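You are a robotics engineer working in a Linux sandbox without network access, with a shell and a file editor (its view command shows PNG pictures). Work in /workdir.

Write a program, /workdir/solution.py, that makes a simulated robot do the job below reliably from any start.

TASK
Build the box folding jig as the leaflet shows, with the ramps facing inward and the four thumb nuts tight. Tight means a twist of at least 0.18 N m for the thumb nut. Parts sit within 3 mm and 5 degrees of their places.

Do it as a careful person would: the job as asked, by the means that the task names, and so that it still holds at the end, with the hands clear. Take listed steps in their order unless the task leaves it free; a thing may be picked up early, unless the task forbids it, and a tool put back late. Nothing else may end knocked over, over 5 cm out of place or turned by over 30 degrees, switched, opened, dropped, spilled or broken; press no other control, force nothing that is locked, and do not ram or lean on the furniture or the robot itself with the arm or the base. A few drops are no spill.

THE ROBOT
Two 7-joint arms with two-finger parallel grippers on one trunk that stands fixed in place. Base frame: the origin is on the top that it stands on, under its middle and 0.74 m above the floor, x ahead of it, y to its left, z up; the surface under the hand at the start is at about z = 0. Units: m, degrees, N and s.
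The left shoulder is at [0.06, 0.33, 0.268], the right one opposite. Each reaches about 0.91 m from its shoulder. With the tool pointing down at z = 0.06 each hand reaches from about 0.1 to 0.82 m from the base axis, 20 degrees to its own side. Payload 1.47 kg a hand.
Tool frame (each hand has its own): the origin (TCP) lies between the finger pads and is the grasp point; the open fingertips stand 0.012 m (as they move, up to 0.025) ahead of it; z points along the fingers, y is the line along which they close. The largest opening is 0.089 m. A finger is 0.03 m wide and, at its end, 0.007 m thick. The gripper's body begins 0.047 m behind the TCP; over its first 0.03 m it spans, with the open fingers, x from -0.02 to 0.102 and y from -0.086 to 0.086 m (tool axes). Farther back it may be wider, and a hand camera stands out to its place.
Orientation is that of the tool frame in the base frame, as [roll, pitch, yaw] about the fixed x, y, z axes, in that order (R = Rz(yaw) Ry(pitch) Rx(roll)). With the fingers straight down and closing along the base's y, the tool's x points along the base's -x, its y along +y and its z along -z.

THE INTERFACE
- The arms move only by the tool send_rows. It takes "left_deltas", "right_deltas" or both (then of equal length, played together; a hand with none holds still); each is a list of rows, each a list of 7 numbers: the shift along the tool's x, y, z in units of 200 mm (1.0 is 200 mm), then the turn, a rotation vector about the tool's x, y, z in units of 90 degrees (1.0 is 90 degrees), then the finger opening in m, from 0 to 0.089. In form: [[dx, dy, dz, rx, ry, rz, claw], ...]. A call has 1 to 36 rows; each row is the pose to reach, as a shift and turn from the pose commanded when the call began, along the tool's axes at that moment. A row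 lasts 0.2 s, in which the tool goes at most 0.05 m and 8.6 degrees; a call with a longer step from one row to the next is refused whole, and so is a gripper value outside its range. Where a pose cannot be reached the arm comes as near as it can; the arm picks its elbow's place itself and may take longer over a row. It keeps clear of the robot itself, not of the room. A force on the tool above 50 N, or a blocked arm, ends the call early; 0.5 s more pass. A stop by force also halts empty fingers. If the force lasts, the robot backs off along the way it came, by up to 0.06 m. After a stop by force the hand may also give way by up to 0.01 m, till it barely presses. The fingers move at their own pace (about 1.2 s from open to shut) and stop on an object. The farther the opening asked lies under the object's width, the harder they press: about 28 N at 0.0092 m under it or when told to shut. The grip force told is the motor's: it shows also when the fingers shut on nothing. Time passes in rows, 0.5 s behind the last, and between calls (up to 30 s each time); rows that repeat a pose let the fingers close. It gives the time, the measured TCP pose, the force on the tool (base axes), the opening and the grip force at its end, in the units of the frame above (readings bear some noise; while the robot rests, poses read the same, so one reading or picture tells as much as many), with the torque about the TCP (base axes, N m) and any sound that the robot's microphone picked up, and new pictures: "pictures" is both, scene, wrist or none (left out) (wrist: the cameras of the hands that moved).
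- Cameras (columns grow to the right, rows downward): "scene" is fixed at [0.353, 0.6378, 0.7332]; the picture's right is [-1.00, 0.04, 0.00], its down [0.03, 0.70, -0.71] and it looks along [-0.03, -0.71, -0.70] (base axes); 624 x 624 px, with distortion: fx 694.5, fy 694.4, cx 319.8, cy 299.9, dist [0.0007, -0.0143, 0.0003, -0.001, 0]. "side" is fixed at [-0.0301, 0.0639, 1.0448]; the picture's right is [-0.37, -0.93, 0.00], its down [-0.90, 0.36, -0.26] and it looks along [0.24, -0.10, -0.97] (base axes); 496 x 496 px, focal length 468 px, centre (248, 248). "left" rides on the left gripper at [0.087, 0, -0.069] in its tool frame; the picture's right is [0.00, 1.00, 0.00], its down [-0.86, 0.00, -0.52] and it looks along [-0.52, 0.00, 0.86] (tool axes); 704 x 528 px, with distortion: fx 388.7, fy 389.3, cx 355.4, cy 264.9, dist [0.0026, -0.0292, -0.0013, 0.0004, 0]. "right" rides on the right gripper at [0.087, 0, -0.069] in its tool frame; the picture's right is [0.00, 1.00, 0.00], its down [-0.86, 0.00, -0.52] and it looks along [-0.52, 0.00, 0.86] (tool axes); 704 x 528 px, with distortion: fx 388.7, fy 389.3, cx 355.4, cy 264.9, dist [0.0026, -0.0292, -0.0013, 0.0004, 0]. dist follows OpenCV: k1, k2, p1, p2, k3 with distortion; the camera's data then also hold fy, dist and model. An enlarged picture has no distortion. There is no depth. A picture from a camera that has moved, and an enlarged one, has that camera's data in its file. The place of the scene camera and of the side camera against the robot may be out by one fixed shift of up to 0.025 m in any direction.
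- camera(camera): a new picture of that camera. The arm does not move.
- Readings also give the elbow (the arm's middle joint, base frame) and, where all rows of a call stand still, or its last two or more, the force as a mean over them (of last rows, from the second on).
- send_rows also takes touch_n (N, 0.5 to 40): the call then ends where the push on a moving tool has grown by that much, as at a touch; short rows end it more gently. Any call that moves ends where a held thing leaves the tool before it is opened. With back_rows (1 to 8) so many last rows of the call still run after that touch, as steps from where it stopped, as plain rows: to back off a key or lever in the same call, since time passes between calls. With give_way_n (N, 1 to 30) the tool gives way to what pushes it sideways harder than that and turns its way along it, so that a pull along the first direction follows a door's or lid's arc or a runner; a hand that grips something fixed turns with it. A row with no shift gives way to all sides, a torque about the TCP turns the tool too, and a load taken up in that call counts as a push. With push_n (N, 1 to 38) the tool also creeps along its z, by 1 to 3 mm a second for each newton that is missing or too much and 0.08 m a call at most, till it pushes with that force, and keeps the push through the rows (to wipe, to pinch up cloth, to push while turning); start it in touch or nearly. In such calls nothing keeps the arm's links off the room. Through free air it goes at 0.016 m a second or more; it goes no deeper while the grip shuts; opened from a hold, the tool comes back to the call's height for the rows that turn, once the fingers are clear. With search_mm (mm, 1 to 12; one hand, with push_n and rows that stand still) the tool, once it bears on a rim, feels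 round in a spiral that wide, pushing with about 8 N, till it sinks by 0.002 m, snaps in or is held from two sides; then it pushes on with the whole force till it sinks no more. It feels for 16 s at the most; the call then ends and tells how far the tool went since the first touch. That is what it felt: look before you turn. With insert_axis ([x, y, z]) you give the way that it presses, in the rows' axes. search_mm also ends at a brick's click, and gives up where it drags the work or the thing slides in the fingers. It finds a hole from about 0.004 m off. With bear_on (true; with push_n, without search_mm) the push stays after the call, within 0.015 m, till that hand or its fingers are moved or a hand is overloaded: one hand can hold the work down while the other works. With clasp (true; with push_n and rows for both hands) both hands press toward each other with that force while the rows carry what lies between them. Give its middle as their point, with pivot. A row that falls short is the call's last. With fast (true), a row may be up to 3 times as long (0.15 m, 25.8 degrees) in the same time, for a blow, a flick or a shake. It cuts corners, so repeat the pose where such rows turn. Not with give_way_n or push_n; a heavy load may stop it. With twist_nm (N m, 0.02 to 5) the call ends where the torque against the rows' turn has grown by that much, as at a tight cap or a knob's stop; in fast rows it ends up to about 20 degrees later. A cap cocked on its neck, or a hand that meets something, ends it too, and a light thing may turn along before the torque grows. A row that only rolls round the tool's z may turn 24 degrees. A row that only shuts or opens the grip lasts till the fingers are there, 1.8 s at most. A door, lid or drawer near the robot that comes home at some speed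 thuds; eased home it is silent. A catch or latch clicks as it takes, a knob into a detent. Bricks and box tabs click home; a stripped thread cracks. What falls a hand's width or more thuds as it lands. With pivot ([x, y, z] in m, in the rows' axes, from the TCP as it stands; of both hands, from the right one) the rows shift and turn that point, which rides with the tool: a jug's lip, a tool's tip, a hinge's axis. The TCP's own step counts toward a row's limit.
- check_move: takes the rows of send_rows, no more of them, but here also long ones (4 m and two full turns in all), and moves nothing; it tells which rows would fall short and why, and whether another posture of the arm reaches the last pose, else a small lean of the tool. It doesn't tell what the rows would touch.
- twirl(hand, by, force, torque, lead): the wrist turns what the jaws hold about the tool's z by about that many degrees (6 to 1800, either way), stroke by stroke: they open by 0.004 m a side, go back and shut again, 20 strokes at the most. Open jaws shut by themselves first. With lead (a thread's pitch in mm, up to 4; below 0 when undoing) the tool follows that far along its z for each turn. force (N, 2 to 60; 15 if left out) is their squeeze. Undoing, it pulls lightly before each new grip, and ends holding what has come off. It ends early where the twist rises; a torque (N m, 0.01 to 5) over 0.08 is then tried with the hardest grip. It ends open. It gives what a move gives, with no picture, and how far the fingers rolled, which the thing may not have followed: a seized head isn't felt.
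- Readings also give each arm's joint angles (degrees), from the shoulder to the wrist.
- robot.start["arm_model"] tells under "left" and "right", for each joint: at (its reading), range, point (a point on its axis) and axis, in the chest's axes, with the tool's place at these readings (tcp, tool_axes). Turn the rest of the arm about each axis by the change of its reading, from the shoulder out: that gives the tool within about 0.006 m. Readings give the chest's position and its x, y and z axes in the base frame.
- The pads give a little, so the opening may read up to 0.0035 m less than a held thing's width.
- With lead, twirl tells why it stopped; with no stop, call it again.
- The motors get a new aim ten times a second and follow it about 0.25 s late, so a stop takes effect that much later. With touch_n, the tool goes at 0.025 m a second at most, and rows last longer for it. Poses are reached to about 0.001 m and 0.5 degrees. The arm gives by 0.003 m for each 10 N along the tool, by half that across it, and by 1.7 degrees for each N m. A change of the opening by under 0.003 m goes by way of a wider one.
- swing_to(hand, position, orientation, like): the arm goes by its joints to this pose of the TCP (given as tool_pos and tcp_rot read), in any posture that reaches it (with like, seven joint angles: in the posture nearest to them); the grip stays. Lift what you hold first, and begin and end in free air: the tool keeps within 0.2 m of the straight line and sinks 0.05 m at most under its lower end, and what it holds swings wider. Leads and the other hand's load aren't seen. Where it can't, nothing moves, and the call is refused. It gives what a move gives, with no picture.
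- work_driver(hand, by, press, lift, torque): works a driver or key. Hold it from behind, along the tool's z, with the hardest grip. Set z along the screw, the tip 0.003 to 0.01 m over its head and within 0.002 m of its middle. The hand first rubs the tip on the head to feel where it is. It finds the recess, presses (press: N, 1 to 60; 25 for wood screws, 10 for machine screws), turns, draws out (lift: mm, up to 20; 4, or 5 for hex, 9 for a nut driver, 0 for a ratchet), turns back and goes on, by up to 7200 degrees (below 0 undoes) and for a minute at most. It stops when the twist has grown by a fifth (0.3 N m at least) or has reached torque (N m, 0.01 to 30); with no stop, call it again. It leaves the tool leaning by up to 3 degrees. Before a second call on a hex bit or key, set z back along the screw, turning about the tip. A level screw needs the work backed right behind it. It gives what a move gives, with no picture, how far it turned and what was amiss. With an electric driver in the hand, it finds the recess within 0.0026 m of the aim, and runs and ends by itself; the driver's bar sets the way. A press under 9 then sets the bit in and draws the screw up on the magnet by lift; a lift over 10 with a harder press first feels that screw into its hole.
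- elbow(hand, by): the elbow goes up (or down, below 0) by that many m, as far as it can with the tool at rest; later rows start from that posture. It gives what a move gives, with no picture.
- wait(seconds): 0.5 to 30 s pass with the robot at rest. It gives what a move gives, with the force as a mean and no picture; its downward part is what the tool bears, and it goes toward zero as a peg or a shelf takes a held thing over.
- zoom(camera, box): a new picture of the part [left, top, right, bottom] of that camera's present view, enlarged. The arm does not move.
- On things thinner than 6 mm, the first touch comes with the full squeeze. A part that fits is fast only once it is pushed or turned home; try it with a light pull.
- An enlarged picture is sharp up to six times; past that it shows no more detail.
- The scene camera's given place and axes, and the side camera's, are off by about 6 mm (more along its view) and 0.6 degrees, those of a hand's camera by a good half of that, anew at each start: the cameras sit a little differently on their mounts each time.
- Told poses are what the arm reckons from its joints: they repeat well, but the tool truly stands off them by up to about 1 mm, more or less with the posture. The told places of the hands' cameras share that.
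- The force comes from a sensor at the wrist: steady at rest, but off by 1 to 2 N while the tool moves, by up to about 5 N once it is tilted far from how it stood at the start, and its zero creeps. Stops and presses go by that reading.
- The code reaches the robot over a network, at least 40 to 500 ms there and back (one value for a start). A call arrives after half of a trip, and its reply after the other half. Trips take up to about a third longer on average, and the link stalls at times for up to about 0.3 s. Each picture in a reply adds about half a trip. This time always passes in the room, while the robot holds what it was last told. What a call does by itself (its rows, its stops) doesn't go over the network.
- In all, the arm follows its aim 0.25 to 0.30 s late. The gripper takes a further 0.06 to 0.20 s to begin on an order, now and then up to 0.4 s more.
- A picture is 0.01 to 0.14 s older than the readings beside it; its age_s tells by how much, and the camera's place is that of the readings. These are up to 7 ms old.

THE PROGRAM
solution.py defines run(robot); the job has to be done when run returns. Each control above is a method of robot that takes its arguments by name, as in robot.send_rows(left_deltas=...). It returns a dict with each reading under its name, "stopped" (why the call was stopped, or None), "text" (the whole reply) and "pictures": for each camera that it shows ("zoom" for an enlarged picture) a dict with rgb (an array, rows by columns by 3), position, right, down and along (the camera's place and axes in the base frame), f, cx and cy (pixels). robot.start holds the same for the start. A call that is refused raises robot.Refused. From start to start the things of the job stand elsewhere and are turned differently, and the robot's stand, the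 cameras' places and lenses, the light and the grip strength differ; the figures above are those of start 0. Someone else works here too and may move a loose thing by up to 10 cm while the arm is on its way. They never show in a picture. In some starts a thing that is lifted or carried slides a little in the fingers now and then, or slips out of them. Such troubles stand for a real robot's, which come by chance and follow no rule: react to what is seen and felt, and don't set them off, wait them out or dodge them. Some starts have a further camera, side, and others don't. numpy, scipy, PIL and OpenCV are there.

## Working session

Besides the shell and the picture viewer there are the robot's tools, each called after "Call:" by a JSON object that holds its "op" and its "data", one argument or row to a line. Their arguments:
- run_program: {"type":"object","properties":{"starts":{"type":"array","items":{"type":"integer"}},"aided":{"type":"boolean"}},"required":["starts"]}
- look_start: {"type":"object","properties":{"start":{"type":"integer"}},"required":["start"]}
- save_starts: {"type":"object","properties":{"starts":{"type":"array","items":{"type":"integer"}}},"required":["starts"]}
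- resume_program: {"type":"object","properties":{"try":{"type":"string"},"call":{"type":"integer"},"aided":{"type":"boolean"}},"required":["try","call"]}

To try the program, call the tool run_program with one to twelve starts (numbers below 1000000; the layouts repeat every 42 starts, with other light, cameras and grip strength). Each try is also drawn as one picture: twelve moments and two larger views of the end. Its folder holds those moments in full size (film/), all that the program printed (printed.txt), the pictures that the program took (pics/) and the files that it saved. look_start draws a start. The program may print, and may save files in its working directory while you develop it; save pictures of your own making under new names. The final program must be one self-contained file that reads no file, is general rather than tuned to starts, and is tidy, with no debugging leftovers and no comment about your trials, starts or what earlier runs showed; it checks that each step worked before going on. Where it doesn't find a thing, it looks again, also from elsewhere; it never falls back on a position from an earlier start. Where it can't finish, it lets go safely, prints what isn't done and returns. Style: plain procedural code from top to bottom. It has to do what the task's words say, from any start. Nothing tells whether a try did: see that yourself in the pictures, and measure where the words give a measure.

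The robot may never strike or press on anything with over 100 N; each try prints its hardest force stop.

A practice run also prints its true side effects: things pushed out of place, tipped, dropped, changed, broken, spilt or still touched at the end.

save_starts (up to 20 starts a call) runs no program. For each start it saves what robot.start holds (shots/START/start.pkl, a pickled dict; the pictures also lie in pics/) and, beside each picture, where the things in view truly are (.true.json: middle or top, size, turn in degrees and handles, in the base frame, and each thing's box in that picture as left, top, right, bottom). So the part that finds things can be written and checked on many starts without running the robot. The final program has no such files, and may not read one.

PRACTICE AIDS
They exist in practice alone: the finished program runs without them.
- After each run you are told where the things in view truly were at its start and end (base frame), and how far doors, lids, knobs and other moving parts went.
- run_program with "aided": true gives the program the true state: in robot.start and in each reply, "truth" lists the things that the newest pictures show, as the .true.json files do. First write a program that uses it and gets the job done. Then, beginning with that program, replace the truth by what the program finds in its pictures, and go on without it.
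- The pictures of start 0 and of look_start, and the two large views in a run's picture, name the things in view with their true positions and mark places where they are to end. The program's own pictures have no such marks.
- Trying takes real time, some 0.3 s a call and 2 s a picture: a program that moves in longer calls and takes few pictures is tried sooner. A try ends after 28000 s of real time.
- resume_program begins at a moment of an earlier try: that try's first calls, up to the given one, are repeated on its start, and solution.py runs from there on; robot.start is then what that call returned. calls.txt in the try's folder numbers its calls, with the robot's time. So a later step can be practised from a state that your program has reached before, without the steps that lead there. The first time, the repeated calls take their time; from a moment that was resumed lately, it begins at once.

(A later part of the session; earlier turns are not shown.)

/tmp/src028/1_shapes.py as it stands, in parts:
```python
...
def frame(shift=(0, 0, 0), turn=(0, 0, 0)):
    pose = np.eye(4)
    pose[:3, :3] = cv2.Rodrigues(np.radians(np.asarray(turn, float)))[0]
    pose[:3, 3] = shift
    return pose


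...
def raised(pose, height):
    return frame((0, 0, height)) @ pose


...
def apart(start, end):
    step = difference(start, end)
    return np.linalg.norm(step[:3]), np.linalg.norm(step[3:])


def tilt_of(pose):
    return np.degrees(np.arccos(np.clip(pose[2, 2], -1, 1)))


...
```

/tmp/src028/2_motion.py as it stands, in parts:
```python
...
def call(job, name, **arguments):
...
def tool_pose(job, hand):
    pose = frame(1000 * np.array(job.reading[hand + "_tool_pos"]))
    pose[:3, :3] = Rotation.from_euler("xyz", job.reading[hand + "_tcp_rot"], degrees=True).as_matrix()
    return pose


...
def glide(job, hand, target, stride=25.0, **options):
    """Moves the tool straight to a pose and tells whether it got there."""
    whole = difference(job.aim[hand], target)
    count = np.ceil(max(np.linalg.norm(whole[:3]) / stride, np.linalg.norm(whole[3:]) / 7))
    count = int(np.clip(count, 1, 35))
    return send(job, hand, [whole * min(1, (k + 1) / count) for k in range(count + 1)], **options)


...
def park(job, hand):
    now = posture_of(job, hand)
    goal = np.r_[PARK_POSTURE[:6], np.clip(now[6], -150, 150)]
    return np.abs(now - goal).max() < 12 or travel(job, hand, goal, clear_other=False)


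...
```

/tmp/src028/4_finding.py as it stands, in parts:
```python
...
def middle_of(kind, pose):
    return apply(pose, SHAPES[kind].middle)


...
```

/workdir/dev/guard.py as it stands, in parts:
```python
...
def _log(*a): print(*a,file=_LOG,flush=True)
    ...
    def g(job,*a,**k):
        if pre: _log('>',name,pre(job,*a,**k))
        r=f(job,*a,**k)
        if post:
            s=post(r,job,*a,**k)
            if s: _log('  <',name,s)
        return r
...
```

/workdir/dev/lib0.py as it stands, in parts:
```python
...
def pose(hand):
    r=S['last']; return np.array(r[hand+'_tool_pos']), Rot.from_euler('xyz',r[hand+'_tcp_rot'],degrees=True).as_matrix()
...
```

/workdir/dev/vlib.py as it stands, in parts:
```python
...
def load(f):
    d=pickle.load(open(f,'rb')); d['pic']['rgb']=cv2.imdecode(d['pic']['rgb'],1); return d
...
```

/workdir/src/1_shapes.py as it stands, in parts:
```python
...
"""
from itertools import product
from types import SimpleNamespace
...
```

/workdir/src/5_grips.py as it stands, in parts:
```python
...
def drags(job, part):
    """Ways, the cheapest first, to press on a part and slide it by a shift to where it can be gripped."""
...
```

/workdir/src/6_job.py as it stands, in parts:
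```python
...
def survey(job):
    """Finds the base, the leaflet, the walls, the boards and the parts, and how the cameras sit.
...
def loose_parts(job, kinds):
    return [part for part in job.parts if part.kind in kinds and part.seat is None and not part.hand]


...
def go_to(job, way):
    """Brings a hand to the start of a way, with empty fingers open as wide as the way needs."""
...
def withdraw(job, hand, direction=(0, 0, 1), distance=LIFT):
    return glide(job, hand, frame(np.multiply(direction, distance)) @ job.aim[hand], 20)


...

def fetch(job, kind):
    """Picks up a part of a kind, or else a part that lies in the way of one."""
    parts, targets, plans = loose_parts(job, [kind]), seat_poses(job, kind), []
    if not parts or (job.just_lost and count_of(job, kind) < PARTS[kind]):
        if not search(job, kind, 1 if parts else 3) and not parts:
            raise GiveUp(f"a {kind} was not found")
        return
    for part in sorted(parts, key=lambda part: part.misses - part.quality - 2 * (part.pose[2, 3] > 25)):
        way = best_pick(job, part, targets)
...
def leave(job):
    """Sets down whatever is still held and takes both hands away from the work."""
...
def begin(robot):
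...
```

```bash
cd /workdir && cat src/3_seeing.py src/4_finding.py; cat dev/guard.py mk.sh dev/mkres.py; cat /tmp/j.py
```

```text
# ---------------------------------------------------------------- pictures

def finger_solids(opening, margin=0.0):
    points = finger_points(opening).reshape(2, -1, 3)
    return [solid(np.vstack([finger + margin * np.array(step) for step in product((-1, 1), repeat=3)]))
            for finger in points]


def camera_of(job, view):
    return view.told @ job.mounts[view.hand]


def project(job, view, points):
    """Pixels and depths of points in a view."""
    local = apply(inverse(camera_of(job, view)), points)
    return local[..., :2] / np.maximum(local[..., 2:], 5) * view.focal + view.centre, local[..., 2]


def sight_lines(job, view, pixels):
    """Rays through pixels, scaled to a depth of 1."""
    flat = (np.asarray(pixels, float) - view.centre) / view.focal
    return np.concatenate([flat, np.ones_like(flat[..., :1])], axis=-1) @ camera_of(job, view)[:3, :3].T


def sample(image, pixels):
    """Values of an image at a table of pixels; zero outside it."""
    return cv2.remap(image, np.clip(pixels, -9, 9999).astype(np.float32), None, cv2.INTER_LINEAR)


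def paint(job, view, solids):
    """Mask of the pixels that the solids cover."""
    mask = np.zeros(view.rgb.shape[:2], np.uint8)
    for corners, _ in solids:
        pixels, depths = project(job, view, corners)
        if depths.min() < 10 < depths.max():
            pixels, depths = project(job, view, np.linspace(corners[:, None], corners[None], 30))
        if depths.max() > 10:
            hull = cv2.convexHull((16 * pixels[depths > 10]).round().astype(np.int32))
            cv2.fillConvexPoly(mask, hull, 1, shift=4)
    return mask


def grown(mask, pixels):
    kernel = cv2.getStructuringElement(cv2.MORPH_ELLIPSE, (2 * abs(pixels) + 1,) * 2)
    return (cv2.dilate if pixels > 0 else cv2.erode)(mask.astype(np.uint8), kernel)


def take_view(job, hand):
    """A picture of a hand's camera without its distortion, and what the robot hides in it."""
    picture = call(job, "camera", camera=hand)["pictures"][hand]
    focal = np.array([picture["f"], picture.get("fy", picture["f"])])
    centre = np.array([picture["cx"], picture["cy"]]) - 0.5
    lens = np.array([(focal[0], 0, centre[0]), (0, focal[1], centre[1]), (0, 0, 1)])
    layers = np.dstack([picture["rgb"], np.ones(picture["rgb"].shape[:2])]).astype(np.float32)
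    layers = cv2.undistort(layers, lens, np.array(picture.get("dist", np.zeros(5)), float))
    told = frame(1000 * np.array(picture["position"]))
    told[:3, :3] = Rotation.from_matrix(np.c_[picture["right"], picture["down"], picture["along"]]).as_matrix()
    view = SimpleNamespace(hand=hand, rgb=layers[..., :3].copy(), focal=focal, centre=centre, told=told,
                           clear=(layers[..., 3] > 0.99).astype(np.uint8), load=held_by(job, hand))
    fingers = finger_solids(opening_of(job, hand), 0.3 if view.load else 1.5)
    view.fingers = placed(fingers, tool_pose(job, hand))
    for arm, count in ((hand, WRIST - 1), (OTHER[hand], None)):
        centres, radii = arm_balls(job.arms[arm], posture_of(job, arm))
        for pixel, depth, radius in zip(*project(job, view, centres[0, :count]), radii):
            if depth > 2 * radius and not view.load:
                cv2.circle(view.clear, pixel.astype(int).tolist(), int(focal[0] * radius / depth), 0, -1)
    levels = np.log(cv2.GaussianBlur(view.rgb, (0, 0), 0.8) + 8)
    view.tones = np.dstack([levels[..., :2] - levels[..., 1:], levels.mean(2)])
    tones = view.tones[::6, ::6].reshape(-1, 3)
    greys = tones[(np.abs(tones - (0.06, 0.1, 4.85)) < (0.11, 0.17, 0.65)).all(1)]
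    if len(job.casts[hand]) < 6 and len(greys) > 50:
        job.casts[hand].append(np.median(greys[greys[:, 2] >= np.median(greys[:, 2])], axis=0))
    return view


# Outlines of the colours in the plane of log(red / green) and log(green / blue), with the table at 0.
HUES = {"base": ((0.08, -0.05), (0.27, 0), (0.5, 0.42), (0.36, 0.42), (0.09, 0.1)),
        "long fence": ((0.075, 0.14), (0.15, 0.16), (0.4, 0.45), (0.38, 0.7), (0.2, 1.15), (0.075, 1.15)),
        "short fence": ((0.22, -0.1), (2, -0.1), (2, 0.8), (0.7, 0.8)),
        "clamp": ((0.08, -0.16), (-0.22, -0.07), (-0.34, 0.1), (-2, 0.1), (-2, -2), (0.08, -2)),
        "nut": ((-0.04, 0.56), (0.08, 0.42), (0.2, 0.45), (0.55, 0.85), (0.55, 3), (-0.04, 3)),
        "board": ((-0.085, -0.07), (-0.085, 0.25), (-0.17, 0.75), (-0.34, 0.75), (-0.3, -0.07)),
        "ground": ((-0.3, -0.1), (0.27, -0.1), (0.5, 0.42), (0.1, 0.5), (0, 0.8), (-0.34, 0.8)),
        "wall": ((-0.05, 0.7), (-0.05, 3), (-0.5, 3), (-0.5, 0.7))}


def colour_map(job, view, colour, screens=()):
    """Near 1 where the view shows that colour, near -1 where it shows another, 0 where it cannot tell."""
    tones = view.tones - np.median(job.casts[view.hand] or [(0.06, 0.1, 5.2)], axis=0).astype(np.float32)
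    known = view.clear & (1 - paint(job, view, view.fingers + list(screens)))
    if colour == "leaflet":
        paper = cv2.morphologyEx(tones[..., 2], cv2.MORPH_CLOSE, np.ones((121, 121), np.uint8))
        return np.clip((paper - tones[..., 2] - 0.25) * 8, -1, 1) * known
    chart = np.zeros((400, 400), np.float32)
    cv2.fillPoly(chart, [(100 * np.array(HUES[colour]) + 120).round().astype(np.int32)], 1)
    share = sample(cv2.GaussianBlur(chart, (0, 0), 2), np.clip(100 * tones[..., :2] + 120, 5, 300))
    if colour == "nut":
        glare = view.rgb[..., 1] > 0.9 * np.percentile(view.rgb[::3, ::3, 1], 99.9)
        share[glare] = np.where(tones[glare, 1] > 0.17, 1, 0.5)
    return (2 * share - 1) * (known & (view.rgb[..., 2] < 240)) * np.clip(3 * (tones[..., 2] + 2.1), 0, 1)


def hidden(eye, points, solids):
    """Which points lie behind or inside the solids, seen from the eye."""
    rays, covered = points - eye, np.zeros(len(points), bool)
    for _, planes in solids:
        height, slope = planes[:, :3] @ eye + planes[:, 3] + 0.15, rays @ planes[:, :3].T
        crossing = -height / np.where(np.abs(slope) < 1e-9, 1e-9, slope)
        covered |= np.where(slope < 0, crossing, 0).max(1, initial=0) < np.where(slope < 0, 1, crossing).min(1, initial=1)
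    return covered


def visible_edges(job, view, kind, pose, screens):
    """Points and directions of a shape's edges that a view shows, in the shape's own frame."""
    model, eye = SHAPES[kind], camera_of(job, view)[:3, 3]
    own_eye, edges = apply(inverse(pose), eye), [model.edges]
    for x, y, radius, foot, top in model.posts:
        bearing = np.arctan2(own_eye[1] - y, own_eye[0] - x)
        opening = np.arccos(min(1, radius / np.hypot(own_eye[0] - x, own_eye[1] - y)))
        for angle in (bearing - opening, bearing + opening):
            rim = (x + radius * np.cos(angle), y + radius * np.sin(angle))
            edges.append(edge((*rim, foot), (*rim, top), step=1))
    edges = np.vstack(edges)
    edges = edges[np.abs((unit(edges[:, :3] - own_eye) * edges[:, 3:]).sum(1)) < 0.97]
    points = apply(pose, edges[:, :3])
    pixels, depths = project(job, view, points)
    around = pixels[:, None] + 4 * np.array(CORNERS)
    shown = (depths > 30) & sample(view.clear, around).all(1)
    return edges[shown][~hidden(eye, points[shown], placed(model.solids, pose) + view.fingers + screens)]


def measure_edges(job, view, edges, pose, reach):
    """For each edge point: pixels to the nearest clear edge in the picture, its strength, and the
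    direction in space in which a shift moves the point across the edge (in pixels for each mm)."""
    camera, points = camera_of(job, view), apply(pose, edges[:, :3])
    pixels, depths = project(job, view, points)
    along = unit(project(job, view, points + edges[:, 3:] @ pose[:3, :3].T)[0] - pixels)
    across = along[:, ::-1] * [1, -1]
    offsets = np.arange(-reach - 1.25, reach + 1.3, 0.5)
    line = pixels[:, None] + offsets[:, None] * across[:, None]
    profile = sum(sample(view.rgb, line + side * along[:, None]) for side in (-1.2, 0, 1.2)) / 3
    change = profile[:, 3:] - profile[:, :-3]
    slope = np.linalg.norm(2 * change - change.mean(2, keepdims=True), axis=2)
    slope /= profile.mean((1, 2))[:, None] + 60
    before, here, after = slope[:, :-2], slope[:, 1:-1], slope[:, 2:]
    places = offsets[1:-4] + 0.75 + 0.25 * (after - before) / np.maximum(2 * here - before - after, 1e-6)
    strength = np.where((here > before) & (here >= after), here ** 2 / (here ** 2 + 0.1 ** 2), 0)
    best = np.arange(len(edges)), (strength / (1 + (places / reach) ** 2)).argmax(1)
    normals = np.c_[across * view.focal, -(across * (pixels - view.centre)).sum(1)] / depths[:, None]
    return np.clip(places[best], -reach, reach), strength[best], normals @ camera[:3, :3].T


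def levers_about(pose, points, normals):
    """How edge points move across their edges with a shift and turn in the axes of a pose."""
    normals = normals @ pose[:3, :3]
    return np.c_[normals, np.radians(np.cross(apply(inverse(pose), points), normals))]


def fit(job, views, kind, guess, slack, screens=(), reaches=(5, 4, 3, 2, 2), axes=np.eye(4)):
    """Moves a shape, within the slack along the axes, till its edges lie on those in the views.
    Returns the pose and the share of its edges that were found."""
    model, pose, support = SHAPES[kind], guess, 0.0
    middle = frame(model.middle)
    middle[:3, :3] = guess[:3, :3].T @ axes[:3, :3]
    stiffness = 1 / np.square(slack)
    for reach in reaches:
        pull = difference(pose @ middle, guess @ middle) * stiffness
        matrix, found = np.diag(stiffness), [np.zeros(5)]
        for view in views:
            edges = visible_edges(job, view, kind, pose, list(screens))
            if len(edges):
                misses, strength, normals = measure_edges(job, view, edges, pose, reach)
                levers = levers_about(pose @ middle, apply(pose, edges[:, :3]), normals)
                scatter = 0.3 * reach + model.roughness * np.linalg.norm(normals, axis=1)
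                agreement = strength / (1 + (misses / (1.5 * scatter)) ** 2) ** 2
                weighted = levers.T * agreement * strength / (3 * scatter ** 2)
                matrix, pull = matrix + weighted @ levers, pull + weighted @ misses
                found.append(agreement)
        step = frame(*np.linalg.solve(matrix, pull).reshape(2, 3))
        pose, support = pose @ middle @ step @ inverse(middle), np.concatenate(found).mean()
    return pose, support


# ---------------------------------------------------------------- finding things

CELL = 6.0
TABLE = np.dstack(np.meshgrid(np.arange(-90, 930, CELL), np.arange(-1050, 900, CELL), indexing="ij"))
LEVEL = (20, 20, 0.05, 0.01, 0.01, 5)
LOOSE = (4, 4, 4, 9, 9, 9)
NUT_LEANS = ((23, 16), (20, 29), (17, 40))


def table_map(job, views, maps, height):
    """What the views' colour maps say about each cell of a level plane."""
    seen = np.array([sample(image, project(job, view, np.dstack([TABLE, np.full(TABLE.shape[:2], height)]))[0])
                     for view, image in zip(views, maps)])
    return seen.sum(0) / (np.abs(seen).sum(0) + 0.2)


def marks_of(kind):
    """Points of a large thing, and whether its own colour is expected there."""
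    if kind == "leaflet":
        points = np.array(list(product(range(15, 305, 14), range(-203, 204, 14), [0])), float)
        drawings = np.array(DRAWINGS)
        inked = (np.linalg.norm((points[:, None, :2] - drawings[:, :2]) / drawings[:, 2:], axis=2) < 1).any(1)
        return apply(SHEET, points), inked
    size = SHAPES[kind].solids[0][0].max(0)
    points = np.array(list(product(*[np.arange(-half - 10, half + 11, 20) for half in size[:2]], size[2:])))
    on_paper = (np.abs(points[:, :2]) < (81, 61)).all(1) & (kind == "base")
    return points, (np.abs(points) <= size).all(1) & ~on_paper


def sweep(job, views, kind, yaws, count=1):
    """Poses of the base, the boards or the leaflet, tried at every place and turn on the table."""
    points, coloured = marks_of(kind)
    weights = np.where(coloured, 0.5 / coloured.sum(), -0.5 / (~coloured).sum()).astype(np.float32)
    maps = [colour_map(job, view, kind) for view in views]
    layers = {height: np.pad(table_map(job, views, maps, height), 50) for height in set(points[:, 2])}
    rows, columns = TABLE.shape[:2]
    scores = np.zeros((len(yaws), rows, columns), np.float32)
    for score, yaw in zip(scores, yaws):
        cells = (apply(spin(yaw), points)[:, :2] / CELL).round().astype(int) + 50
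        for (row, column), height, weight in zip(cells, points[:, 2], weights):
            score += weight * layers[height][row:row + rows, column:column + columns]
    poses = []
    for _ in range(count):
        turn, row, column = np.unravel_index(scores.argmax(), scores.shape)
        if scores.max() > 0.33:
            guess = frame((*TABLE[row, column], 0), (0, 0, yaws[turn]))
            poses.append(fit(job, views, kind, guess, LEVEL, reaches=(9, 7, 5, 4, 3, 2))[0])
            scores[:, np.linalg.norm(TABLE - TABLE[row, column], axis=2) < 170] = 0
    return poses


def find_walls(job, views):
    """The walls ahead and to the left begin where their green meets the table."""
    green = table_map(job, views, [colour_map(job, view, "wall") for view in views], 0)
    for axis, stretch in ((0, np.abs(TABLE[..., 1]) < 600), (1, np.abs(TABLE[..., 0] - 350) < 300)):
        beyond = np.cumsum(((green + 0.3 * np.abs(green)) * stretch).sum(1 - axis)[::-1])
        if beyond.max() > 60:
            job.corner[axis] = TABLE[-1, -1, axis] - CELL * beyond.argmax() - 8


def resting(kind, roll):
    """A part rolled about its x, lying on the plane z = 0 with its middle over the origin."""
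    pose = frame(turn=(roll, 0, 0))
    return frame(-np.r_[middle_of(kind, pose)[:2], apply(pose, SHAPES[kind].corners)[:, 2].min()]) @ pose


def middle_of(kind, pose):
    return apply(pose, SHAPES[kind].middle)


def slabs(job):
    return job.boards + placed(SHAPES["base"].solids[:1], raised(job.base, 1.3))


def ground_at(job, points):
    """Height of the table, a board or the base under points."""
    heights = [corners[:, 2].max() * ((np.asarray(points)[..., :2] @ planes[:, :2].T + planes[:, 2:] @ (4, 1)).max(-1) < 0)
               for corners, planes in slabs(job)]
    return np.max(heights, axis=0)


def lying_poses(job, kind, point):
    """The ways in which a part may lie flat at a point."""
    rolls = {"clamp": (0, -90), "nut": (0, 90, 180)}.get(kind, (0, 90, -90, 180))
    place = frame((point[0], point[1], ground_at(job, point)))
    return [place @ spin(yaw) @ resting(kind, roll) for roll in rolls
            for yaw in range(0, 1 if kind == "nut" and roll != 90 else 360, 10)]


def tipped_poses(job, kind, pose):
    """A part that lies across the rim of a board or of the base may have tipped over it."""
    points, poses = apply(pose, SHAPES[kind].edges[:, :3]), []
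    for corners, planes in slabs(job):
        sides, top = planes[np.abs(planes[:, 2]) < 0.5], corners[:, 2].max()
        outside = points @ sides[:, :3].T + sides[:, 3]
        if outside.max(1).min() < 2 and outside.max() > top:
< truncated lines 282-284 >
...[:, 2].min())
            poses.append(level)
            slope = np.degrees(np.arcsin(top / max(outside.max() - 2, 1.35 * top)))
            for overhang, angle in NUT_LEANS if kind == "nut" else [(outside.max() - 2, slope)]:
                tip = frame(turn=angle * np.cross((0, 0, 1), outward))
                poses.append(rim @ tip @ inverse(rim) @ frame(np.multiply(outward, overhang - outside.max())) @ level)
    return poses


def levelled(job, kind, pose):
    """A part that seems to lie almost flat on even ground does lie flat."""
    axis = np.abs(pose[2, :3]).argmax()
    lean = np.degrees(np.cross(pose[:3, axis] * np.sign(pose[2, axis]), (0, 0, 1)))
    middle = middle_of(kind, pose)
    flat = frame(middle, lean) @ frame(-middle) @ pose
    points = apply(flat, SHAPES[kind].edges[:, :3])
    sunk = ground_at(job, points).max() - points[:, 2].min()
    sway = np.abs(points - apply(pose, SHAPES[kind].edges[:, :3])).max()
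    return raised(flat, sunk) if abs(sunk) < 4 and sway < 2 else pose


def on_level(job, view, pixel, height):
    eye, ray = camera_of(job, view)[:3, 3], sight_lines(job, view, pixel)
    return eye + ray * (height - eye[2]) / min(ray[2], -0.05)


def slide_to_colour(job, view, image, kind, pose, leeway):
    """Shifts a part sideways, by up to the leeway, to where it covers most of its colour."""
    shadow = paint(job, view, placed(SHAPES[kind].solids, pose))
    if not shadow.any():
        return -np.inf, pose
    middle = middle_of(kind, pose)
    pixel, depth = project(job, view, middle)
    reach = int(leeway * view.focal[0] / max(depth, 80))
    left, top, width, height = cv2.boundingRect(shadow)
    shadow = np.pad(shadow[top:top + height, left:left + width], 3)
    window = cv2.warpAffine(image, np.array([(1.0, 0, reach + 3 - left), (0, 1, reach + 3 - top)]),
                            (width + 2 * reach + 6, height + 2 * reach + 6), flags=cv2.INTER_NEAREST)
    scores = cv2.matchTemplate(window, (1.3 * shadow - 0.3 * grown(shadow, 3)).astype(np.float32), cv2.TM_CCORR)
    _, score, _, spot = cv2.minMaxLoc(scores)
    shift = on_level(job, view, pixel + spot - reach, middle[2]) - on_level(job, view, pixel, middle[2])
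    return score, frame(shift) @ pose


def colour_shares(job, views, maps, kind, pose):
    """Means of the colour maps inside a part's outline and just around it."""
    inside, around = [], []
    for view, image in zip(views, maps):
        shadow = paint(job, view, placed(SHAPES[kind].solids, pose))
        inside.append(image[grown(shadow, -1) > 0])
        around.append(image[grown(shadow, 6) > grown(shadow, 2)])
    return [values.sum() / (np.abs(values).sum() + 40) for values in map(np.concatenate, (inside, around))]


def in_sight(job, view, point):
    pixel, depth = project(job, view, point)
    return (depth > 40 and sample(view.clear, pixel[None, None]).all()
            and not hidden(camera_of(job, view)[:3, 3], point[None], view.fingers + job.leaflet + TRUNK)[0])


def screens_for(job, views, point, without=None):
    """The known things that may stand between the views and what lies near a point."""
    lines = np.array([np.linspace(camera_of(job, view)[:3, 3], point, 20) for view in views]).reshape(1, -1, 3)
    return [body for body in obstacles(job, without)
            if body[0][:, 2].max() > BOARD_TOP + 1 and gap_to([body], lines, 80)[0] < 0]


def lookalikes(job, part):
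    """The things that show a part's colour without being that part."""
    return job.leaflet + [body for other in job.parts if other.kind == part.kind and other is not part
                          for body in placed(SHAPES[other.kind].solids, pose_of(job, other))]


def locate(job, views, part, guesses, leeway, slack=LOOSE, axes=np.eye(4)):
    """The pose near one of the guesses that fits the views best, and from 0 to 1 how well."""
    kind = part.kind
    screens = screens_for(job, views, middle_of(kind, guesses[0]), part)
    maps = [colour_map(job, view, kind, [] if part.hand else lookalikes(job, part)) for view in views]
    slid = sorted((slide_to_colour(job, views[0], maps[0], kind, guess, leeway) for guess in guesses),
                  key=lambda result: -result[0])
    starts, results, spacing = [], [], 4 if part.hand else 22
    for score, start in slid:
        if len(starts) < 7 and score >= 0.6 * slid[0][0] and all(apart(start, other)[1] > spacing for other in starts):
            starts.append(start)
    if not part.hand and part.seat is None:
        flat = [start for _, start in slid if abs(start[2, 2]) > 0.99][:3] if kind == "nut" else starts[:5]
        starts += [slide_to_colour(job, views[0], maps[0], kind, tipped, 8)[1]
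                   for start in flat for tipped in tipped_poses(job, kind, start)]
    for start in guesses[:1] + starts:
        pose, support = fit(job, views, kind, start, slack, screens, (12, 9, 7) * bool(part.hand) + (5, 4, 3, 2, 2), axes)
        inside, around = colour_shares(job, views, maps, kind, pose)
        surprise = 0.02 * bool(results) + 0.05 * (kind != "nut" and tilt_of(pose) > 150)
        faint_boss = 0.06 * (kind == "nut" and (inverse(pose) @ camera_of(job, views[0]))[2, 3] < 0)
        results.append((pose, 0.6 * support + 0.3 * inside - 0.1 * around - surprise + faint_boss))
    return max(results, key=lambda result: result[1])


def coloured_spots(job, view, kind):
    """Places where a view shows a patch of a part's colour, of about its size, that nothing known explains."""
    known = [body for part in job.parts for body in placed(SHAPES[part.kind].solids, pose_of(job, part))]
    unexplained = (colour_map(job, view, kind) > 0.2) & (grown(paint(job, view, known + job.leaflet), 3) == 0)
    _, _, stats, centres = cv2.connectedComponentsWithStats(grown(grown(unexplained, -2), 2))
    spots, size = [], np.ptp(SHAPES[kind].corners, axis=0)
    for pixels, centre in zip(stats[1:, 4], centres[1:]):
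        spot = on_level(job, view, centre, size[2] / 2 + 5)
        spot = on_level(job, view, centre, size[2] / 2 + ground_at(job, spot))
        share = pixels * (project(job, view, spot)[1] / view.focal[0]) ** 2 / (size[0] * size[1])
        if 0.25 < share < 5 and (TABLE[0, 0] < spot[:2]).all() and (spot[:2] < TABLE[-1, -1]).all():
            spots.append((min(share, 1) - np.linalg.norm(centre - view.centre) / 600, spot, view))
    return spots


def free_seats(job, kind):
    taken = [part.seat for part in job.parts if part.kind == kind]
    return [seat for seat in range(PARTS[kind]) if seat not in taken]


def seat_poses(job, kind):
    return [job.base @ SEATS[kind][seat] for seat in free_seats(job, kind)]


def sits_in(job, kind, pose, seat):
    """Whether a pose is that of a seat; a nut may have any turn and be anywhere on its thread."""
    step = difference(job.base @ SEATS[kind][seat], pose)
    if kind == "nut":
        return np.linalg.norm(step[:2]) < 9 and -THREAD_LENGTH - 9 < step[2] < 4.5 and tilt_of(pose) < 15
    return np.linalg.norm(step[:3]) < 3 and np.linalg.norm(step[3:]) < 4.5


def forget(job, part):
    job.last_seen, job.just_lost = middle_of(part.kind, pose_of(job, part)), True
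    job.parts = [other for other in job.parts if other is not part]


def overlap(job, first, second):
    """Whether two parts claim the same space."""
    points = apply(pose_of(job, first), (SHAPES[first.kind].edges[:, :3] + SHAPES[first.kind].middle) / 2)
    return gap_to(placed(SHAPES[second.kind].solids, pose_of(job, second)), points[None])[0] < -2


def find_parts(job, views, kind):
    """Adds the parts of a kind that the views show and that are not known yet."""
    tried = []
    for _ in range(3 * PARTS[kind] + 4):
        spots = [entry for view in views for entry in coloured_spots(job, view, kind)
                 if sum(np.linalg.norm(entry[1] - spot) < 25 and 1 + (seen is view) for spot, seen in tried) < 2]
        if not spots:
            break
        _, spot, view = max(spots, key=lambda entry: entry[0])
        tried.append((spot, view))
        part = SimpleNamespace(kind=kind, hand=None, seat=None, tight=False, misses=0, skew=0, skews=0)
        part.views = [view] + [other for other in views if other is not view and in_sight(job, other, spot)][:3]
        seats = [seat for seat in seat_poses(job, kind) if np.linalg.norm(middle_of(kind, seat) - spot) < 60]
        pose, part.quality = locate(job, part.views, part, seats + lying_poses(job, kind, spot), 35)
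        part.seat = next((seat for seat in free_seats(job, kind) if sits_in(job, kind, pose, seat)), None)
        part.pose = levelled(job, kind, pose) if part.seat is None else SEATS[kind][part.seat]
        ground = [colour_map(job, seen, "ground", screens_for(job, [seen], spot)) for seen in part.views]
        rivals = [other for other in job.parts if overlap(job, part, other)]
        plausible = ground_at(job, spot) > DECK or colour_shares(job, part.views, ground, kind, pose)[1] > 0.5
        if (part.quality > 0.42 and plausible
                and all(other.seat is None and other.quality < part.quality for other in rivals)):
            job.parts = [other for other in job.parts if all(other is not rival for rival in rivals)] + [part]


# ---- dev only
import time as _time, pickle as _pickle, traceback as _tb
np.set_printoptions(precision=1,suppress=True,linewidth=200)
_T0=_time.time(); _LIMIT=LIMIT_S; _LOG=open('log.txt','w')
def _log(*a): print(*a,file=_LOG,flush=True)
def _lite(job):
    d={k:v for k,v in vars(job).items() if k!='robot'}
    d['reading']={x:y for x,y in job.reading.items() if x not in('pictures','truth')}
    d['parts']=[SimpleNamespace(**{**vars(p),'views':[]}) for p in job.parts]; return d
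_begin=begin
def begin(robot):
    global _T0
    _T0=_time.time(); return _begin(robot)
_call=call
def call(job,name,**a):
    if _time.time()-_T0>_LIMIT: _log('DEV TIME BUDGET'); raise SystemExit('dev time budget')
    t=_time.time()
    try: r=_call(job,name,**a)
    except job.robot.Refused as e:
        _log('#%d REFUSED'%job.calls,name,np.array(a.get('position',0))*1000,np.round(a.get('like',0)),str(e)[:200]); raise
    hand=a.get('hand') or ('left' if 'left_deltas' in a else 'right')
    if name in('camera','zoom'):
        c=dict(list(r['pictures'].values())[0]); c['rgb']=cv2.imencode('.jpg',c['rgb'],[1,96,cv2.IMWRITE_JPEG_SAMPLING_FACTOR,cv2.IMWRITE_JPEG_SAMPLING_FACTOR_444])[1]
        _pickle.dump(dict(pic=c,args=a,truth=r.get('truth'),job=_lite(job)),open('v%04d.pkl'%job.calls,'wb'))
        _log('#%d %s %s [%.1f/%d]'%(job.calls,name,a['camera'],_time.time()-t,_time.time()-_T0))
    elif hand+'_tool_pos' in r:
        extra=[l[:170] for l in r['text'].split('\n') if not l.startswith(('time','left_','right_','chest','left j','right j','head'))]
        off=' off %d'%np.abs(np.array(a['like'])-r[hand+'_joint angles']).max() if 'like' in a else ''
        _log('#%d %s %s t=%s'%(job.calls,name[:5],hand[0],r['time']),np.round(np.array(r[hand+'_tool_pos'])*1000,1).tolist(),r[hand+'_tcp_rot'],'F',r[hand+'_ft_force'],'Tz',r[hand+'_ft_torque'][2],'w %.1f'%(1000*r[hand+'_width']),('q %s%s'%(np.round(r[hand+'_joint angles']).astype(int).tolist(),off) if off else ''),'!%s'%extra if extra else '','[%d]'%(_time.time()-_T0))
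    return r
def _ps(job,p):
    P=pose_of(job,p); return '%s%s y%.0f t%.0f%s%s'%(p.kind[:2],middle_of(p.kind,P),yaw_of(P),tilt_of(P),' in '+p.hand[0] if p.hand else '',' seat%d'%p.seat if p.seat is not None else '')
def _wrap(name,pre=None,post=None):
    f=globals()[name]
    def g(job,*a,**k):
        if pre: _log('>',name,pre(job,*a,**k))
        r=f(job,*a,**k)
        if post:
            s=post(r,job,*a,**k)
            if s: _log('  <',name,s)
        return r
    globals()[name]=g
_wrap('survey',None,lambda r,job:'base %s %.1f '%(job.base[:3,3],yaw_of(job.base))+str([difference(np.eye(4),m) for m in job.mounts.values()])+'; '.join(_ps(job,p)+' q%.2f'%p.quality for p in job.parts))
_wrap('pick_up',lambda job,p,w,t:_ps(job,p)+' %s cost %.1f grip %.1f'%(w.hand,w.cost,w.grip.cost),lambda r,job,p,*a:'' if p.hand else 'FAILED')
_wrap('locate',None,lambda r,job,v,p,g,*a,**k:'%s %s q%.2f %s'%(p.kind[:2],'held' if p.hand else 'loose' if p.seat is None else 'seat',r[1],difference(g[0],r[0])) if len(v)<3 and not p.hand else '')
_wrap('fit',None,lambda r,job,v,kind,g,*a,**k:'base s%.2f %s'%(r[1],difference(g,r[0])[[0,1,2,5]]) if kind=='base' else '')
_wrap('check_seat',None,lambda r,job,p,v:'' if r else 'NOT SEATED')
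_ch=check_hold
def check_hold(job,p):
    b=p.pose; r=_ch(job,p); _log('  < hold',('q%.2f %s %.1f'%(p.quality,middle_of(p.kind,p.pose)-middle_of(p.kind,b),apart(b,p.pose)[1])+(' SLID' if np.linalg.norm(middle_of(p.kind,p.pose)-middle_of(p.kind,b))>3 or apart(b,p.pose)[1]>4 else '')) if r else 'SLIPPED'); return r
_wrap('look_again',None,lambda r,job,h,p:_ps(job,p) if r else 'GONE')
_wrap('sink_onto',None,lambda r,job,h,g:'%s %s'%('ok' if (tool_pose(job,h)-g)[2,3]<2.5 else 'STUCK',(tool_pose(job,h)-g)[:3,3]))
for _n in('put_aside','hand_over','tighten','fit_in_place'): _wrap(_n,lambda job,p,*a:_ps(job,p))
for _n in('search','find_base_again'): _wrap(_n,lambda job,*a:'SEARCH %s'%(a,))
_wrap('square_up',lambda job,c:'SQUARED %.1f'%c.skew)
_wrap('inspect',lambda job,k:str(list(k)))
_wrap('travel',None,lambda r,job,h,g,*a,**k:'' if r else 'NOTRAVEL %s %s'%(h,g.round()))
_run=run
def run(robot):
    try: _run(robot); _log('END',int(_time.time()-_T0))
    except Exception: _log('CRASH',_tb.format_exc()); print('CRASH')
#!/bin/bash
# mk.sh limit extra...
L=$1; shift
cat src/*.py > solution.py; sed "s/LIMIT_S/$L/" dev/guard.py >> solution.py; for f in "$@"; do cat $f >> solution.py; done
python3 -m py_compile solution.py; grep -nE "^ *while " solution.py
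# mkres.py vNNNN.pkl "python statements (job)"  -> /tmp/res.py
import sys,pickle,base64,zlib
d=pickle.load(open(sys.argv[1],'rb'))['job']
open('/tmp/res.py','w').write('''
import base64 as _b,zlib as _z
_STATE=_pickle.loads(_z.decompress(_b.b64decode(%r)))
def survey(job):
    for k,v in _STATE.items():
        if k not in('reading','calls'): setattr(job,k,v)
    for p in job.parts:
        for k,v in dict(skew=0,skews=0).items(): vars(p).setdefault(k,v)
    %s
'''%(base64.b64encode(zlib.compress(pickle.dumps(d))),sys.argv[2] if len(sys.argv)>2 else 'pass'))
import os; os.environ['OMP_NUM_THREADS']=os.environ['OPENBLAS_NUM_THREADS']='1'
import sys; sys.path.insert(0,'/workdir/dev'); from vlib import *
for f in sorted(glob.glob('/tmp/mc/*.pkl'))[int(sys.argv[1])::2]:
    job,p=pickle.load(open(f,'rb')); t=time.time(); sl=S.slides(job,p); t1=time.time()-t
    r=next(S.drags(job,p),None)
    print(f[8:],p.kind,S.middle_of(p.kind,p.pose).round(),len(sl),'%.0f %.0fs'%(t1,time.time()-t-t1),end=' ')
    if r: w,s=r; print(w.hand,'%.0f'%w.cost,w.tool[:3,2].round(1),w.tool[2,1].round(1),s.round(),w.posture.round(),'low %.1f'%S.apply(w.tool,S.finger_points(0))[:,2].min(),flush=True)
    else: print('NONE',flush=True)
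```

```bash
cd /workdir && cat dev/ed.py && cat dev/ev.sh && (python3 /tmp/j.py 0 > /tmp/j0.txt 2>&1 & python3 /tmp/j.py 1 > /tmp/j1.txt 2>&1; wait; cat /tmp/j0.txt /tmp/j1.txt)
```

```text
import glob
def sub(old,new,count=1):
    hits=[(f,open(f).read()) for f in sorted(glob.glob('/workdir/src/*.py'))]; hits=[(f,s) for f,s in hits if old in s]
    n=sum(s.count(old) for f,s in hits)
    assert n==count,(n,old)
    for f,s in hits: open(f,'w').write(s.replace(old,new))
def fn(name,new):
    for f in sorted(glob.glob('/workdir/src/*.py')):
        s=open(f).read(); a=s.find('\ndef %s('%name)
        if a>=0:
            b=s.find('\n\n\n',a+1); b=len(s)-1 if b<0 else b
            new=new.strip('\n')
            open(f,'w').write(s[:a+1]+new+s[b:] if new else s[:a-2]+s[b:]); return
    raise KeyError(name)
#!/bin/bash
for r in "$@"; do echo "== ${r#runs/} $(grep -oE "SLIPPED|SLID|GONE|STUCK|NOT SEATED|NOTRAVEL|SEARCH|FAILED|CRASH|REFUSED|BUDGET|SQUARED|first touch|> put_aside|> hand_over" $r/log.txt | sort | uniq -c | awk '{printf "%s%s:%s ",$2,$3,$1}') $(grep END $r/log.txt)"; done
1_1051.pkl long fence [519. 555.  26.] 11 3 6s left 2 [-0.2  0.4 -0.9] 0.0 [ -8. -44.   0.] [-13.  18.  -2. 109. -27.  62. -61.] low 52.0
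1_152.pkl clamp [ 184. -281.    6.] 9 1 5s right 5 [ 0.1 -0.7 -0.7] -0.6 [16. 89.  0.] [ 61. -15.   2. 161. -22.  73. -73.] low 12.0
1_411.pkl nut [ 112. -397.    7.] 3 23 30s right 5 [-0.3  0.6 -0.7] 0.6 [-16. -89.   0.] [-59. -10.   1. 156.   5.  78.  59.] low 14.0
1_480.pkl long fence [603.  79.  26.] 9 1 3s left 2 [-0.2 -0.4 -0.9] 0.0 [-16.  89.   0.] [12. 34.  3. 85. 24. 70. 64.] low 52.0
1_576.pkl nut [ 121. -270.    7.] 6 20 23s NONE
1_601.pkl short fence [ 88. 226.  22.] 14 3 5s left 2 [-0.4  0.6 -0.7] -0.6 [ 16. -89.   0.] [ 64. -12.   1. 151.   7.  84.  61.] low 44.0
1_671.pkl clamp [ 166. -308.    6.] 4 1 4s right 8 [-0.3 -0.5 -0.8] -0.6 [-16.  89.   0.] [ 45. -19.  -1. 161.  -9.  72. -99.] low 12.0
1_821.pkl short fence [138. 387.  22.] 10 2 4s left 2 [-0.6 -0.4 -0.7] 0.0 [23. 39.  0.] [-32. -14.   0. 152.  -1.  86.  -1.] low 44.0
1_151.pkl clamp [ 192. -290.    6.] 7 1 6s right 5 [ 0.1 -0.7 -0.7] -0.6 [-16.  89.   0.] [ 59. -16.   2. 163. -24.  73. -74.] low 12.0
1_262.pkl clamp [ 206. -185.    6.] 4 1 4s left 3 [-0.5  0.3 -0.8] 0.6 [-34. -29.   0.] [ 64.  58.  -1.  52.  19. 100. -59.] low 12.0
1_46.pkl nut [ 562. -278.    7.] 6 13 19s right 3 [ 0.   0.6 -0.8] -0.6 [-16. -89.   0.] [-10.  23.  -3. 114.  42.  60. -39.] low 14.0
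1_52.pkl nut [ 718. -310.    7.] 5 15 14s right 5 [ 0.4  0.6 -0.7] 0.6 [-85. -31.   0.] [-22.  34.  10. 101.  56.  42. 124.] low 14.0
1_597.pkl short fence [112. 444.  22.] 13 4 7s left 2 [-0.5 -0.3 -0.8] -0.6 [42. 15.  0.] [-47. -21.   4. 156.  -7.  79.  80.] low 44.0
1_612.pkl clamp [ 61. -31.   6.] 11 1 3s left 4 [-0.6  0.4 -0.7] 0.0 [ 45. -78.   0.] [  30.   29.   42.  115.   10.   77. -142.] low 12.0
1_771.pkl short fence [213. 195.  22.] 12 3 5s right 1 [-0. -0. -1.] 0.0 [-45. -78.   0.] [ 71.  20.   3. 107.  -1.  54. 105.] low 44.0
1_969.pkl nut [ 219. -268.    7.] 6 22 21s right 6 [-0.1 -0.7 -0.7] -0.6 [-16.  89.   0.] [  59.   -8.   -1.  154.  -18.   75. -140.] low 14.0
```

```bash
cd /workdir && python3 - <<'E'
import sys; sys.path.insert(0,'dev'); from ed import *
sub('from itertools import product','from itertools import islice, product')
sub('''def fetch(job, kind):''','''def drag_out(job, part):
    """Slides a part that no hand can grip to where one can, with shut fingertips pressed on its top."""
    for way, shift in islice(drags(job, part), 3):
        if go_to(job, way):
            glide(job, way.hand, raised(way.tool, 4), 5, touch_n=6)
            glide(job, way.hand, raised(job.aim[way.hand], -8), 2, touch_n=4)
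            if apart(tool_pose(job, way.hand), way.tool)[0] < 3:
                glide(job, way.hand, frame(shift) @ job.aim[way.hand], 4, push_n=6)
            withdraw(job, way.hand, way.up)
            return


def fetch(job, kind):''')
E
python3 - <<'E'
import pickle,glob
d=pickle.load(open(sorted(glob.glob('/workdir/runs/02[0-6]*/v00*.pkl'))[5],'rb')); print(d['truth'][:3] if d['truth'] else None)
E
cat > /tmp/dragtest.py <<'E'

def _tr(job,kind,near):
    t=call(job,'camera',camera='scene').get('truth') or []
    t=[x for x in t if kind.split()[-1] in x['name']]
    if not t: return None
    x=min(t,key=lambda x:np.linalg.norm(np.array(x.get('middle',x.get('top')))*1000-near)); return np.array(x.get('middle',x.get('top')))*1000,{k:v for k,v in x.items() if 'turn' in k or 'til' in k or 'tip' in k}
_presses=presses
def _run(robot):
    global presses
    job=begin(robot); survey(job)
    for kind,lo,hi in (('nut',0,5),('nut',40,60),('clamp',0,5),('clamp',40,60),('long fence',20,30),('short fence',40,60),('long fence',40,60)):
        def presses(part): return [g for g in _presses(part) if lo<=180-tilt_of(part.pose@g.pose)<=hi]
        part=min(loose_parts(job,[kind]),key=lambda p:p.misses); part.misses+=1
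        m=middle_of(kind,part.pose); b=_tr(job,kind,m)
        r=next(drags(job,part),None)
        if not r: print(kind,'no drag'); continue
        globals()['drags'],old=(lambda j,p:iter([r])),drags
        _log('> DRAG',kind,m,r[1],r[0].tool[:3,3]); drag_out(job,part); globals()['drags']=old
        park(job,r[0].hand)
        a=_tr(job,kind,m+r[1]); print(kind,lo,'shift',r[1].round(),'before',b,'after',a)
        if a: part.pose=frame(a[0]-m)@part.pose
    leave(job)
E
./mk.sh 1500 /tmp/dragtest.py
```

```text
[{'name': 'jig base', 'centre': [0.348, -0.27, 0.036], 'size': [0.26, 0.22, 0.072], 'yaw': -90.0, 'tilt': 0, 'foot_top_z': [0.0, 0.072]}, {'name': 'long fence', 'centre': [0.471, -0.014, 0.034], 'size': [0.15, 0.03, 0.052], 'yaw': -90.0, 'tilt': 0, 'foot_top_z': [0.008, 0.06]}, {'name': 'short fence', 'centre': [0.155, -0.041, 0.022], 'size': [0.11, 0.03, 0.044], 'yaw': 116.0, 'tilt': 0, 'foot_top_z': [0.0, 0.044]}]
```

```bash
cd /workdir && sed -i "s/x.get('middle',x.get('top'))/x['centre']/g; s/if 'turn' in k or 'til' in k or 'tip' in k/if k in('yaw','tilt')/; s/kind.split()\[-1\] in x/kind in x/" /tmp/dragtest.py && ./mk.sh 1500 /tmp/dragtest.py
```

```text
(no output)
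```

Call:
{"op": "run_program", "data": {
  "starts": [0,3],
  "aided": true
}}

```text
start 0: the program ran to its end; ended at 268 s after 96 calls; force stops 0; side effects: none; picture: runs/029_start0/film.png
truly, at the start (base frame, m): jig base middle [0.348, -0.07, 0.036], turned -90.0 degrees; long fence middle [0.511, 0.264, 0.034], turned -137.0 degrees; short fence middle [0.135, -0.031, 0.022], turned 88.0 degrees; long fence middle [0.135, 0.174, 0.026], turned -74.0 degrees; short fence middle [0.358, 0.134, 0.03], turned -173.0 degrees; corner clamp middle [0.501, -0.486, 0.006], turned -32.0 degrees; corner clamp middle [0.357, -0.288, 0.014], turned 130.0 degrees; corner clamp middle [0.164, -0.29, 0.006], turned 60.0 degrees; corner clamp middle [0.288, -0.515, 0.006], turned 42.0 degrees; thumb nut middle [0.43, -0.346, 0.015], turned -4.0 degrees; thumb nut middle [0.667, -0.326, 0.007], turned -111.0 degrees; thumb nut middle [0.097, -0.211, 0.007], turned 123.0 degrees; thumb nut middle [0.574, -0.355, 0.007], turned 44.0 degrees; jig leaflet middle [0.628, -0.046, 0.133], turned -91.0 degrees; clamp board middle [0.368, -0.325, 0.004], turned -90.0 degrees; fence board middle [0.368, 0.185, 0.004], turned -90.0 degrees
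truly, at the end (base frame, m): jig base middle [0.348, -0.07, 0.036], turned -90.0 degrees; long fence middle [0.515, 0.265, 0.033], turned -133.0 degrees; short fence middle [0.178, -0.03, 0.022], turned 90.0 degrees; long fence middle [0.168, 0.148, 0.026], turned -74.0 degrees; short fence middle [0.358, 0.134, 0.03], turned -173.0 degrees; corner clamp middle [0.457, -0.563, 0.006], turned -33.0 degrees; corner clamp middle [0.368, -0.243, 0.014], turned 131.0 degrees; corner clamp middle [0.164, -0.29, 0.006], turned 60.0 degrees; corner clamp middle [0.288, -0.515, 0.006], turned 42.0 degrees; thumb nut middle [0.464, -0.333, 0.015], turned -4.0 degrees; thumb nut middle [0.667, -0.326, 0.007], turned -111.0 degrees; thumb nut middle [0.097, -0.211, 0.007], turned 123.0 degrees; thumb nut middle [0.574, -0.355, 0.007], turned 44.0 degrees; clamp board middle [0.371, -0.324, 0.004], turned -90.0 degrees
nut 0 shift [42. 15.  0.] before (array([ 430., -346.,   15.]), {'yaw': -4.0, 'tilt': 0}) after (array([ 464., -333.,   15.]), {'yaw': -4.0, 'tilt': 0})
nut 40 shift [45.  0.  0.] before (array([ 574., -355.,    7.]), {'yaw': 44.0, 'tilt': 0}) after (array([ 574., -355.,    7.]), {'yaw': 44.0, 'tilt': 0})
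clamp 0 shift [ 8. 44.  0.] before (array([ 360., -287.,   14.]), {'yaw': 130.0, 'tilt': 0}) after (array([ 368., -243.,   14.]), {'yaw': 131.0, 'tilt': 0})
clamp 40 shift [-45. -78.   0.] before (array([ 501., -486.,    6.]), {'yaw': -32.0, 'tilt': 0}) after (array([ 457., -563.,    6.]), {'yaw': -33.0, 'tilt': 0})
long fence 20 shift [-22.  39.   0.] before (array([511., 264.,  34.]), {'yaw': -137.0, 'tilt': 7}) after (array([515., 265.,  33.]), {'yaw': -133.0, 'tilt': 7})
short fence 40 shift [45.  0.  0.] before (array([135., -31.,  22.]), {'yaw': 88.0, 'tilt': 0}) after (array([178., -30.,  22.]), {'yaw': 90.0, 'tilt': 0})
long fence 40 shift [ 34. -29.   0.] before (array([135., 174.,  26.]), {'yaw': -74.0, 'tilt': 0}) after (array([168., 148.,  26.]), {'yaw': -74.0, 'tilt': 0})

start 3: the program ran to its end; ended at 277 s after 98 calls; force stops 0; side effects: none; picture: runs/029_start3/film.png
truly, at the start (base frame, m): jig base middle [0.33, 0.007, 0.036], turned -6.0 degrees; long fence middle [0.595, 0.357, 0.026], turned -126.0 degrees; short fence middle [0.4, 0.264, 0.03], turned -90.0 degrees; long fence middle [0.332, 0.265, 0.034], turned -90.0 degrees; short fence middle [0.237, 0.279, 0.03], turned -19.0 degrees; corner clamp middle [0.311, -0.194, 0.014], turned 71.0 degrees; corner clamp middle [0.674, -0.245, 0.006], turned 140.0 degrees; corner clamp middle [0.443, -0.224, 0.014], turned -15.0 degrees; corner clamp middle [0.389, -0.373, 0.006], turned 157.0 degrees; thumb nut middle [0.585, -0.251, 0.007], turned 70.0 degrees; thumb nut middle [0.311, -0.389, 0.007], turned 179.0 degrees; thumb nut middle [0.256, -0.371, 0.007], turned 41.0 degrees; thumb nut middle [0.238, -0.233, 0.015], turned 165.0 degrees; clamp board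 middle [0.368, -0.225, 0.004], turned -90.0 degrees; jig leaflet middle [0.634, 0.039, 0.133], turned -90.0 degrees; fence board middle [0.366, 0.265, 0.004], turned -90.0 degrees
truly, at the end (base frame, m): jig base middle [0.33, 0.007, 0.036], turned -6.0 degrees; long fence middle [0.617, 0.393, 0.026], turned -126.0 degrees; short fence middle [0.4, 0.264, 0.03], turned -90.0 degrees; long fence middle [0.346, 0.347, 0.034], turned -90.0 degrees; short fence middle [0.229, 0.235, 0.03], turned -17.0 degrees; corner clamp middle [0.355, -0.27, 0.014], turned 70.0 degrees; corner clamp middle [0.674, -0.245, 0.006], turned 140.0 degrees; corner clamp middle [0.397, -0.225, 0.014], turned -15.0 degrees; corner clamp middle [0.389, -0.373, 0.006], turned 157.0 degrees; thumb nut middle [0.585, -0.251, 0.007], turned 70.0 degrees; thumb nut middle [0.33, -0.35, 0.007], turned 179.0 degrees; thumb nut middle [0.256, -0.371, 0.007], turned 41.0 degrees; thumb nut middle [0.254, -0.146, 0.015], turned 166.0 degrees; yellow t-shirt middle [0.3, -0.693, 0.011], its own corners (two of the hem, then the upper outer ends) [[0.328, -0.803, 0.013], [0.253, -0.802, 0.007], [0.234, -0.723, 0.009], [0.364, -0.722, 0.011]], the middle of its top edge [0.305, -0.804, 0.009], 28% lying open; red t-shirt middle [0.09, -0.693, 0.011], its own corners (two of the hem, then the upper outer ends) [[0.118, -0.803, 0.013], [0.043, -0.802, 0.007], [0.024, -0.723, 0.009], [0.154, -0.722, 0.011]], the middle of its top edge [0.095, -0.805, 0.009], 29% lying open
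nut 0 shift [16. 89.  0.] before (array([ 238., -233.,   15.]), {'yaw': 165.0, 'tilt': 0}) after (array([ 254., -146.,   15.]), {'yaw': 166.0, 'tilt': 0})
nut 40 shift [23. 39.  0.] before (array([ 311., -389.,    7.]), {'yaw': 179.0, 'tilt': 0}) after (array([ 330., -350.,    7.]), {'yaw': 179.0, 'tilt': 0})
clamp 0 shift [-45.   0.   0.] before (array([ 443., -224.,   14.]), {'yaw': -15.0, 'tilt': 0}) after (array([ 397., -225.,   14.]), {'yaw': -15.0, 'tilt': 0})
clamp 40 shift [ 45. -78.   0.] before (array([ 312., -193.,   14.]), {'yaw': 71.0, 'tilt': 0}) after (array([ 355., -270.,   14.]), {'yaw': 70.0, 'tilt': 0})
long fence 20 shift [23. 39.  0.] before (array([595., 357.,  26.]), {'yaw': -126.0, 'tilt': 0}) after (array([617., 393.,  26.]), {'yaw': -126.0, 'tilt': 0})
short fence 40 shift [-16. -89.   0.] before (array([237., 279.,  30.]), {'yaw': -19.0, 'tilt': 0}) after (array([229., 234.,  30.]), {'yaw': -17.0, 'tilt': 0})
long fence 40 shift [16. 89.  0.] before (array([332., 265.,  34.]), {'yaw': -90.0, 'tilt': 0}) after (array([346., 347.,  34.]), {'yaw': -90.0, 'tilt': 0})
```

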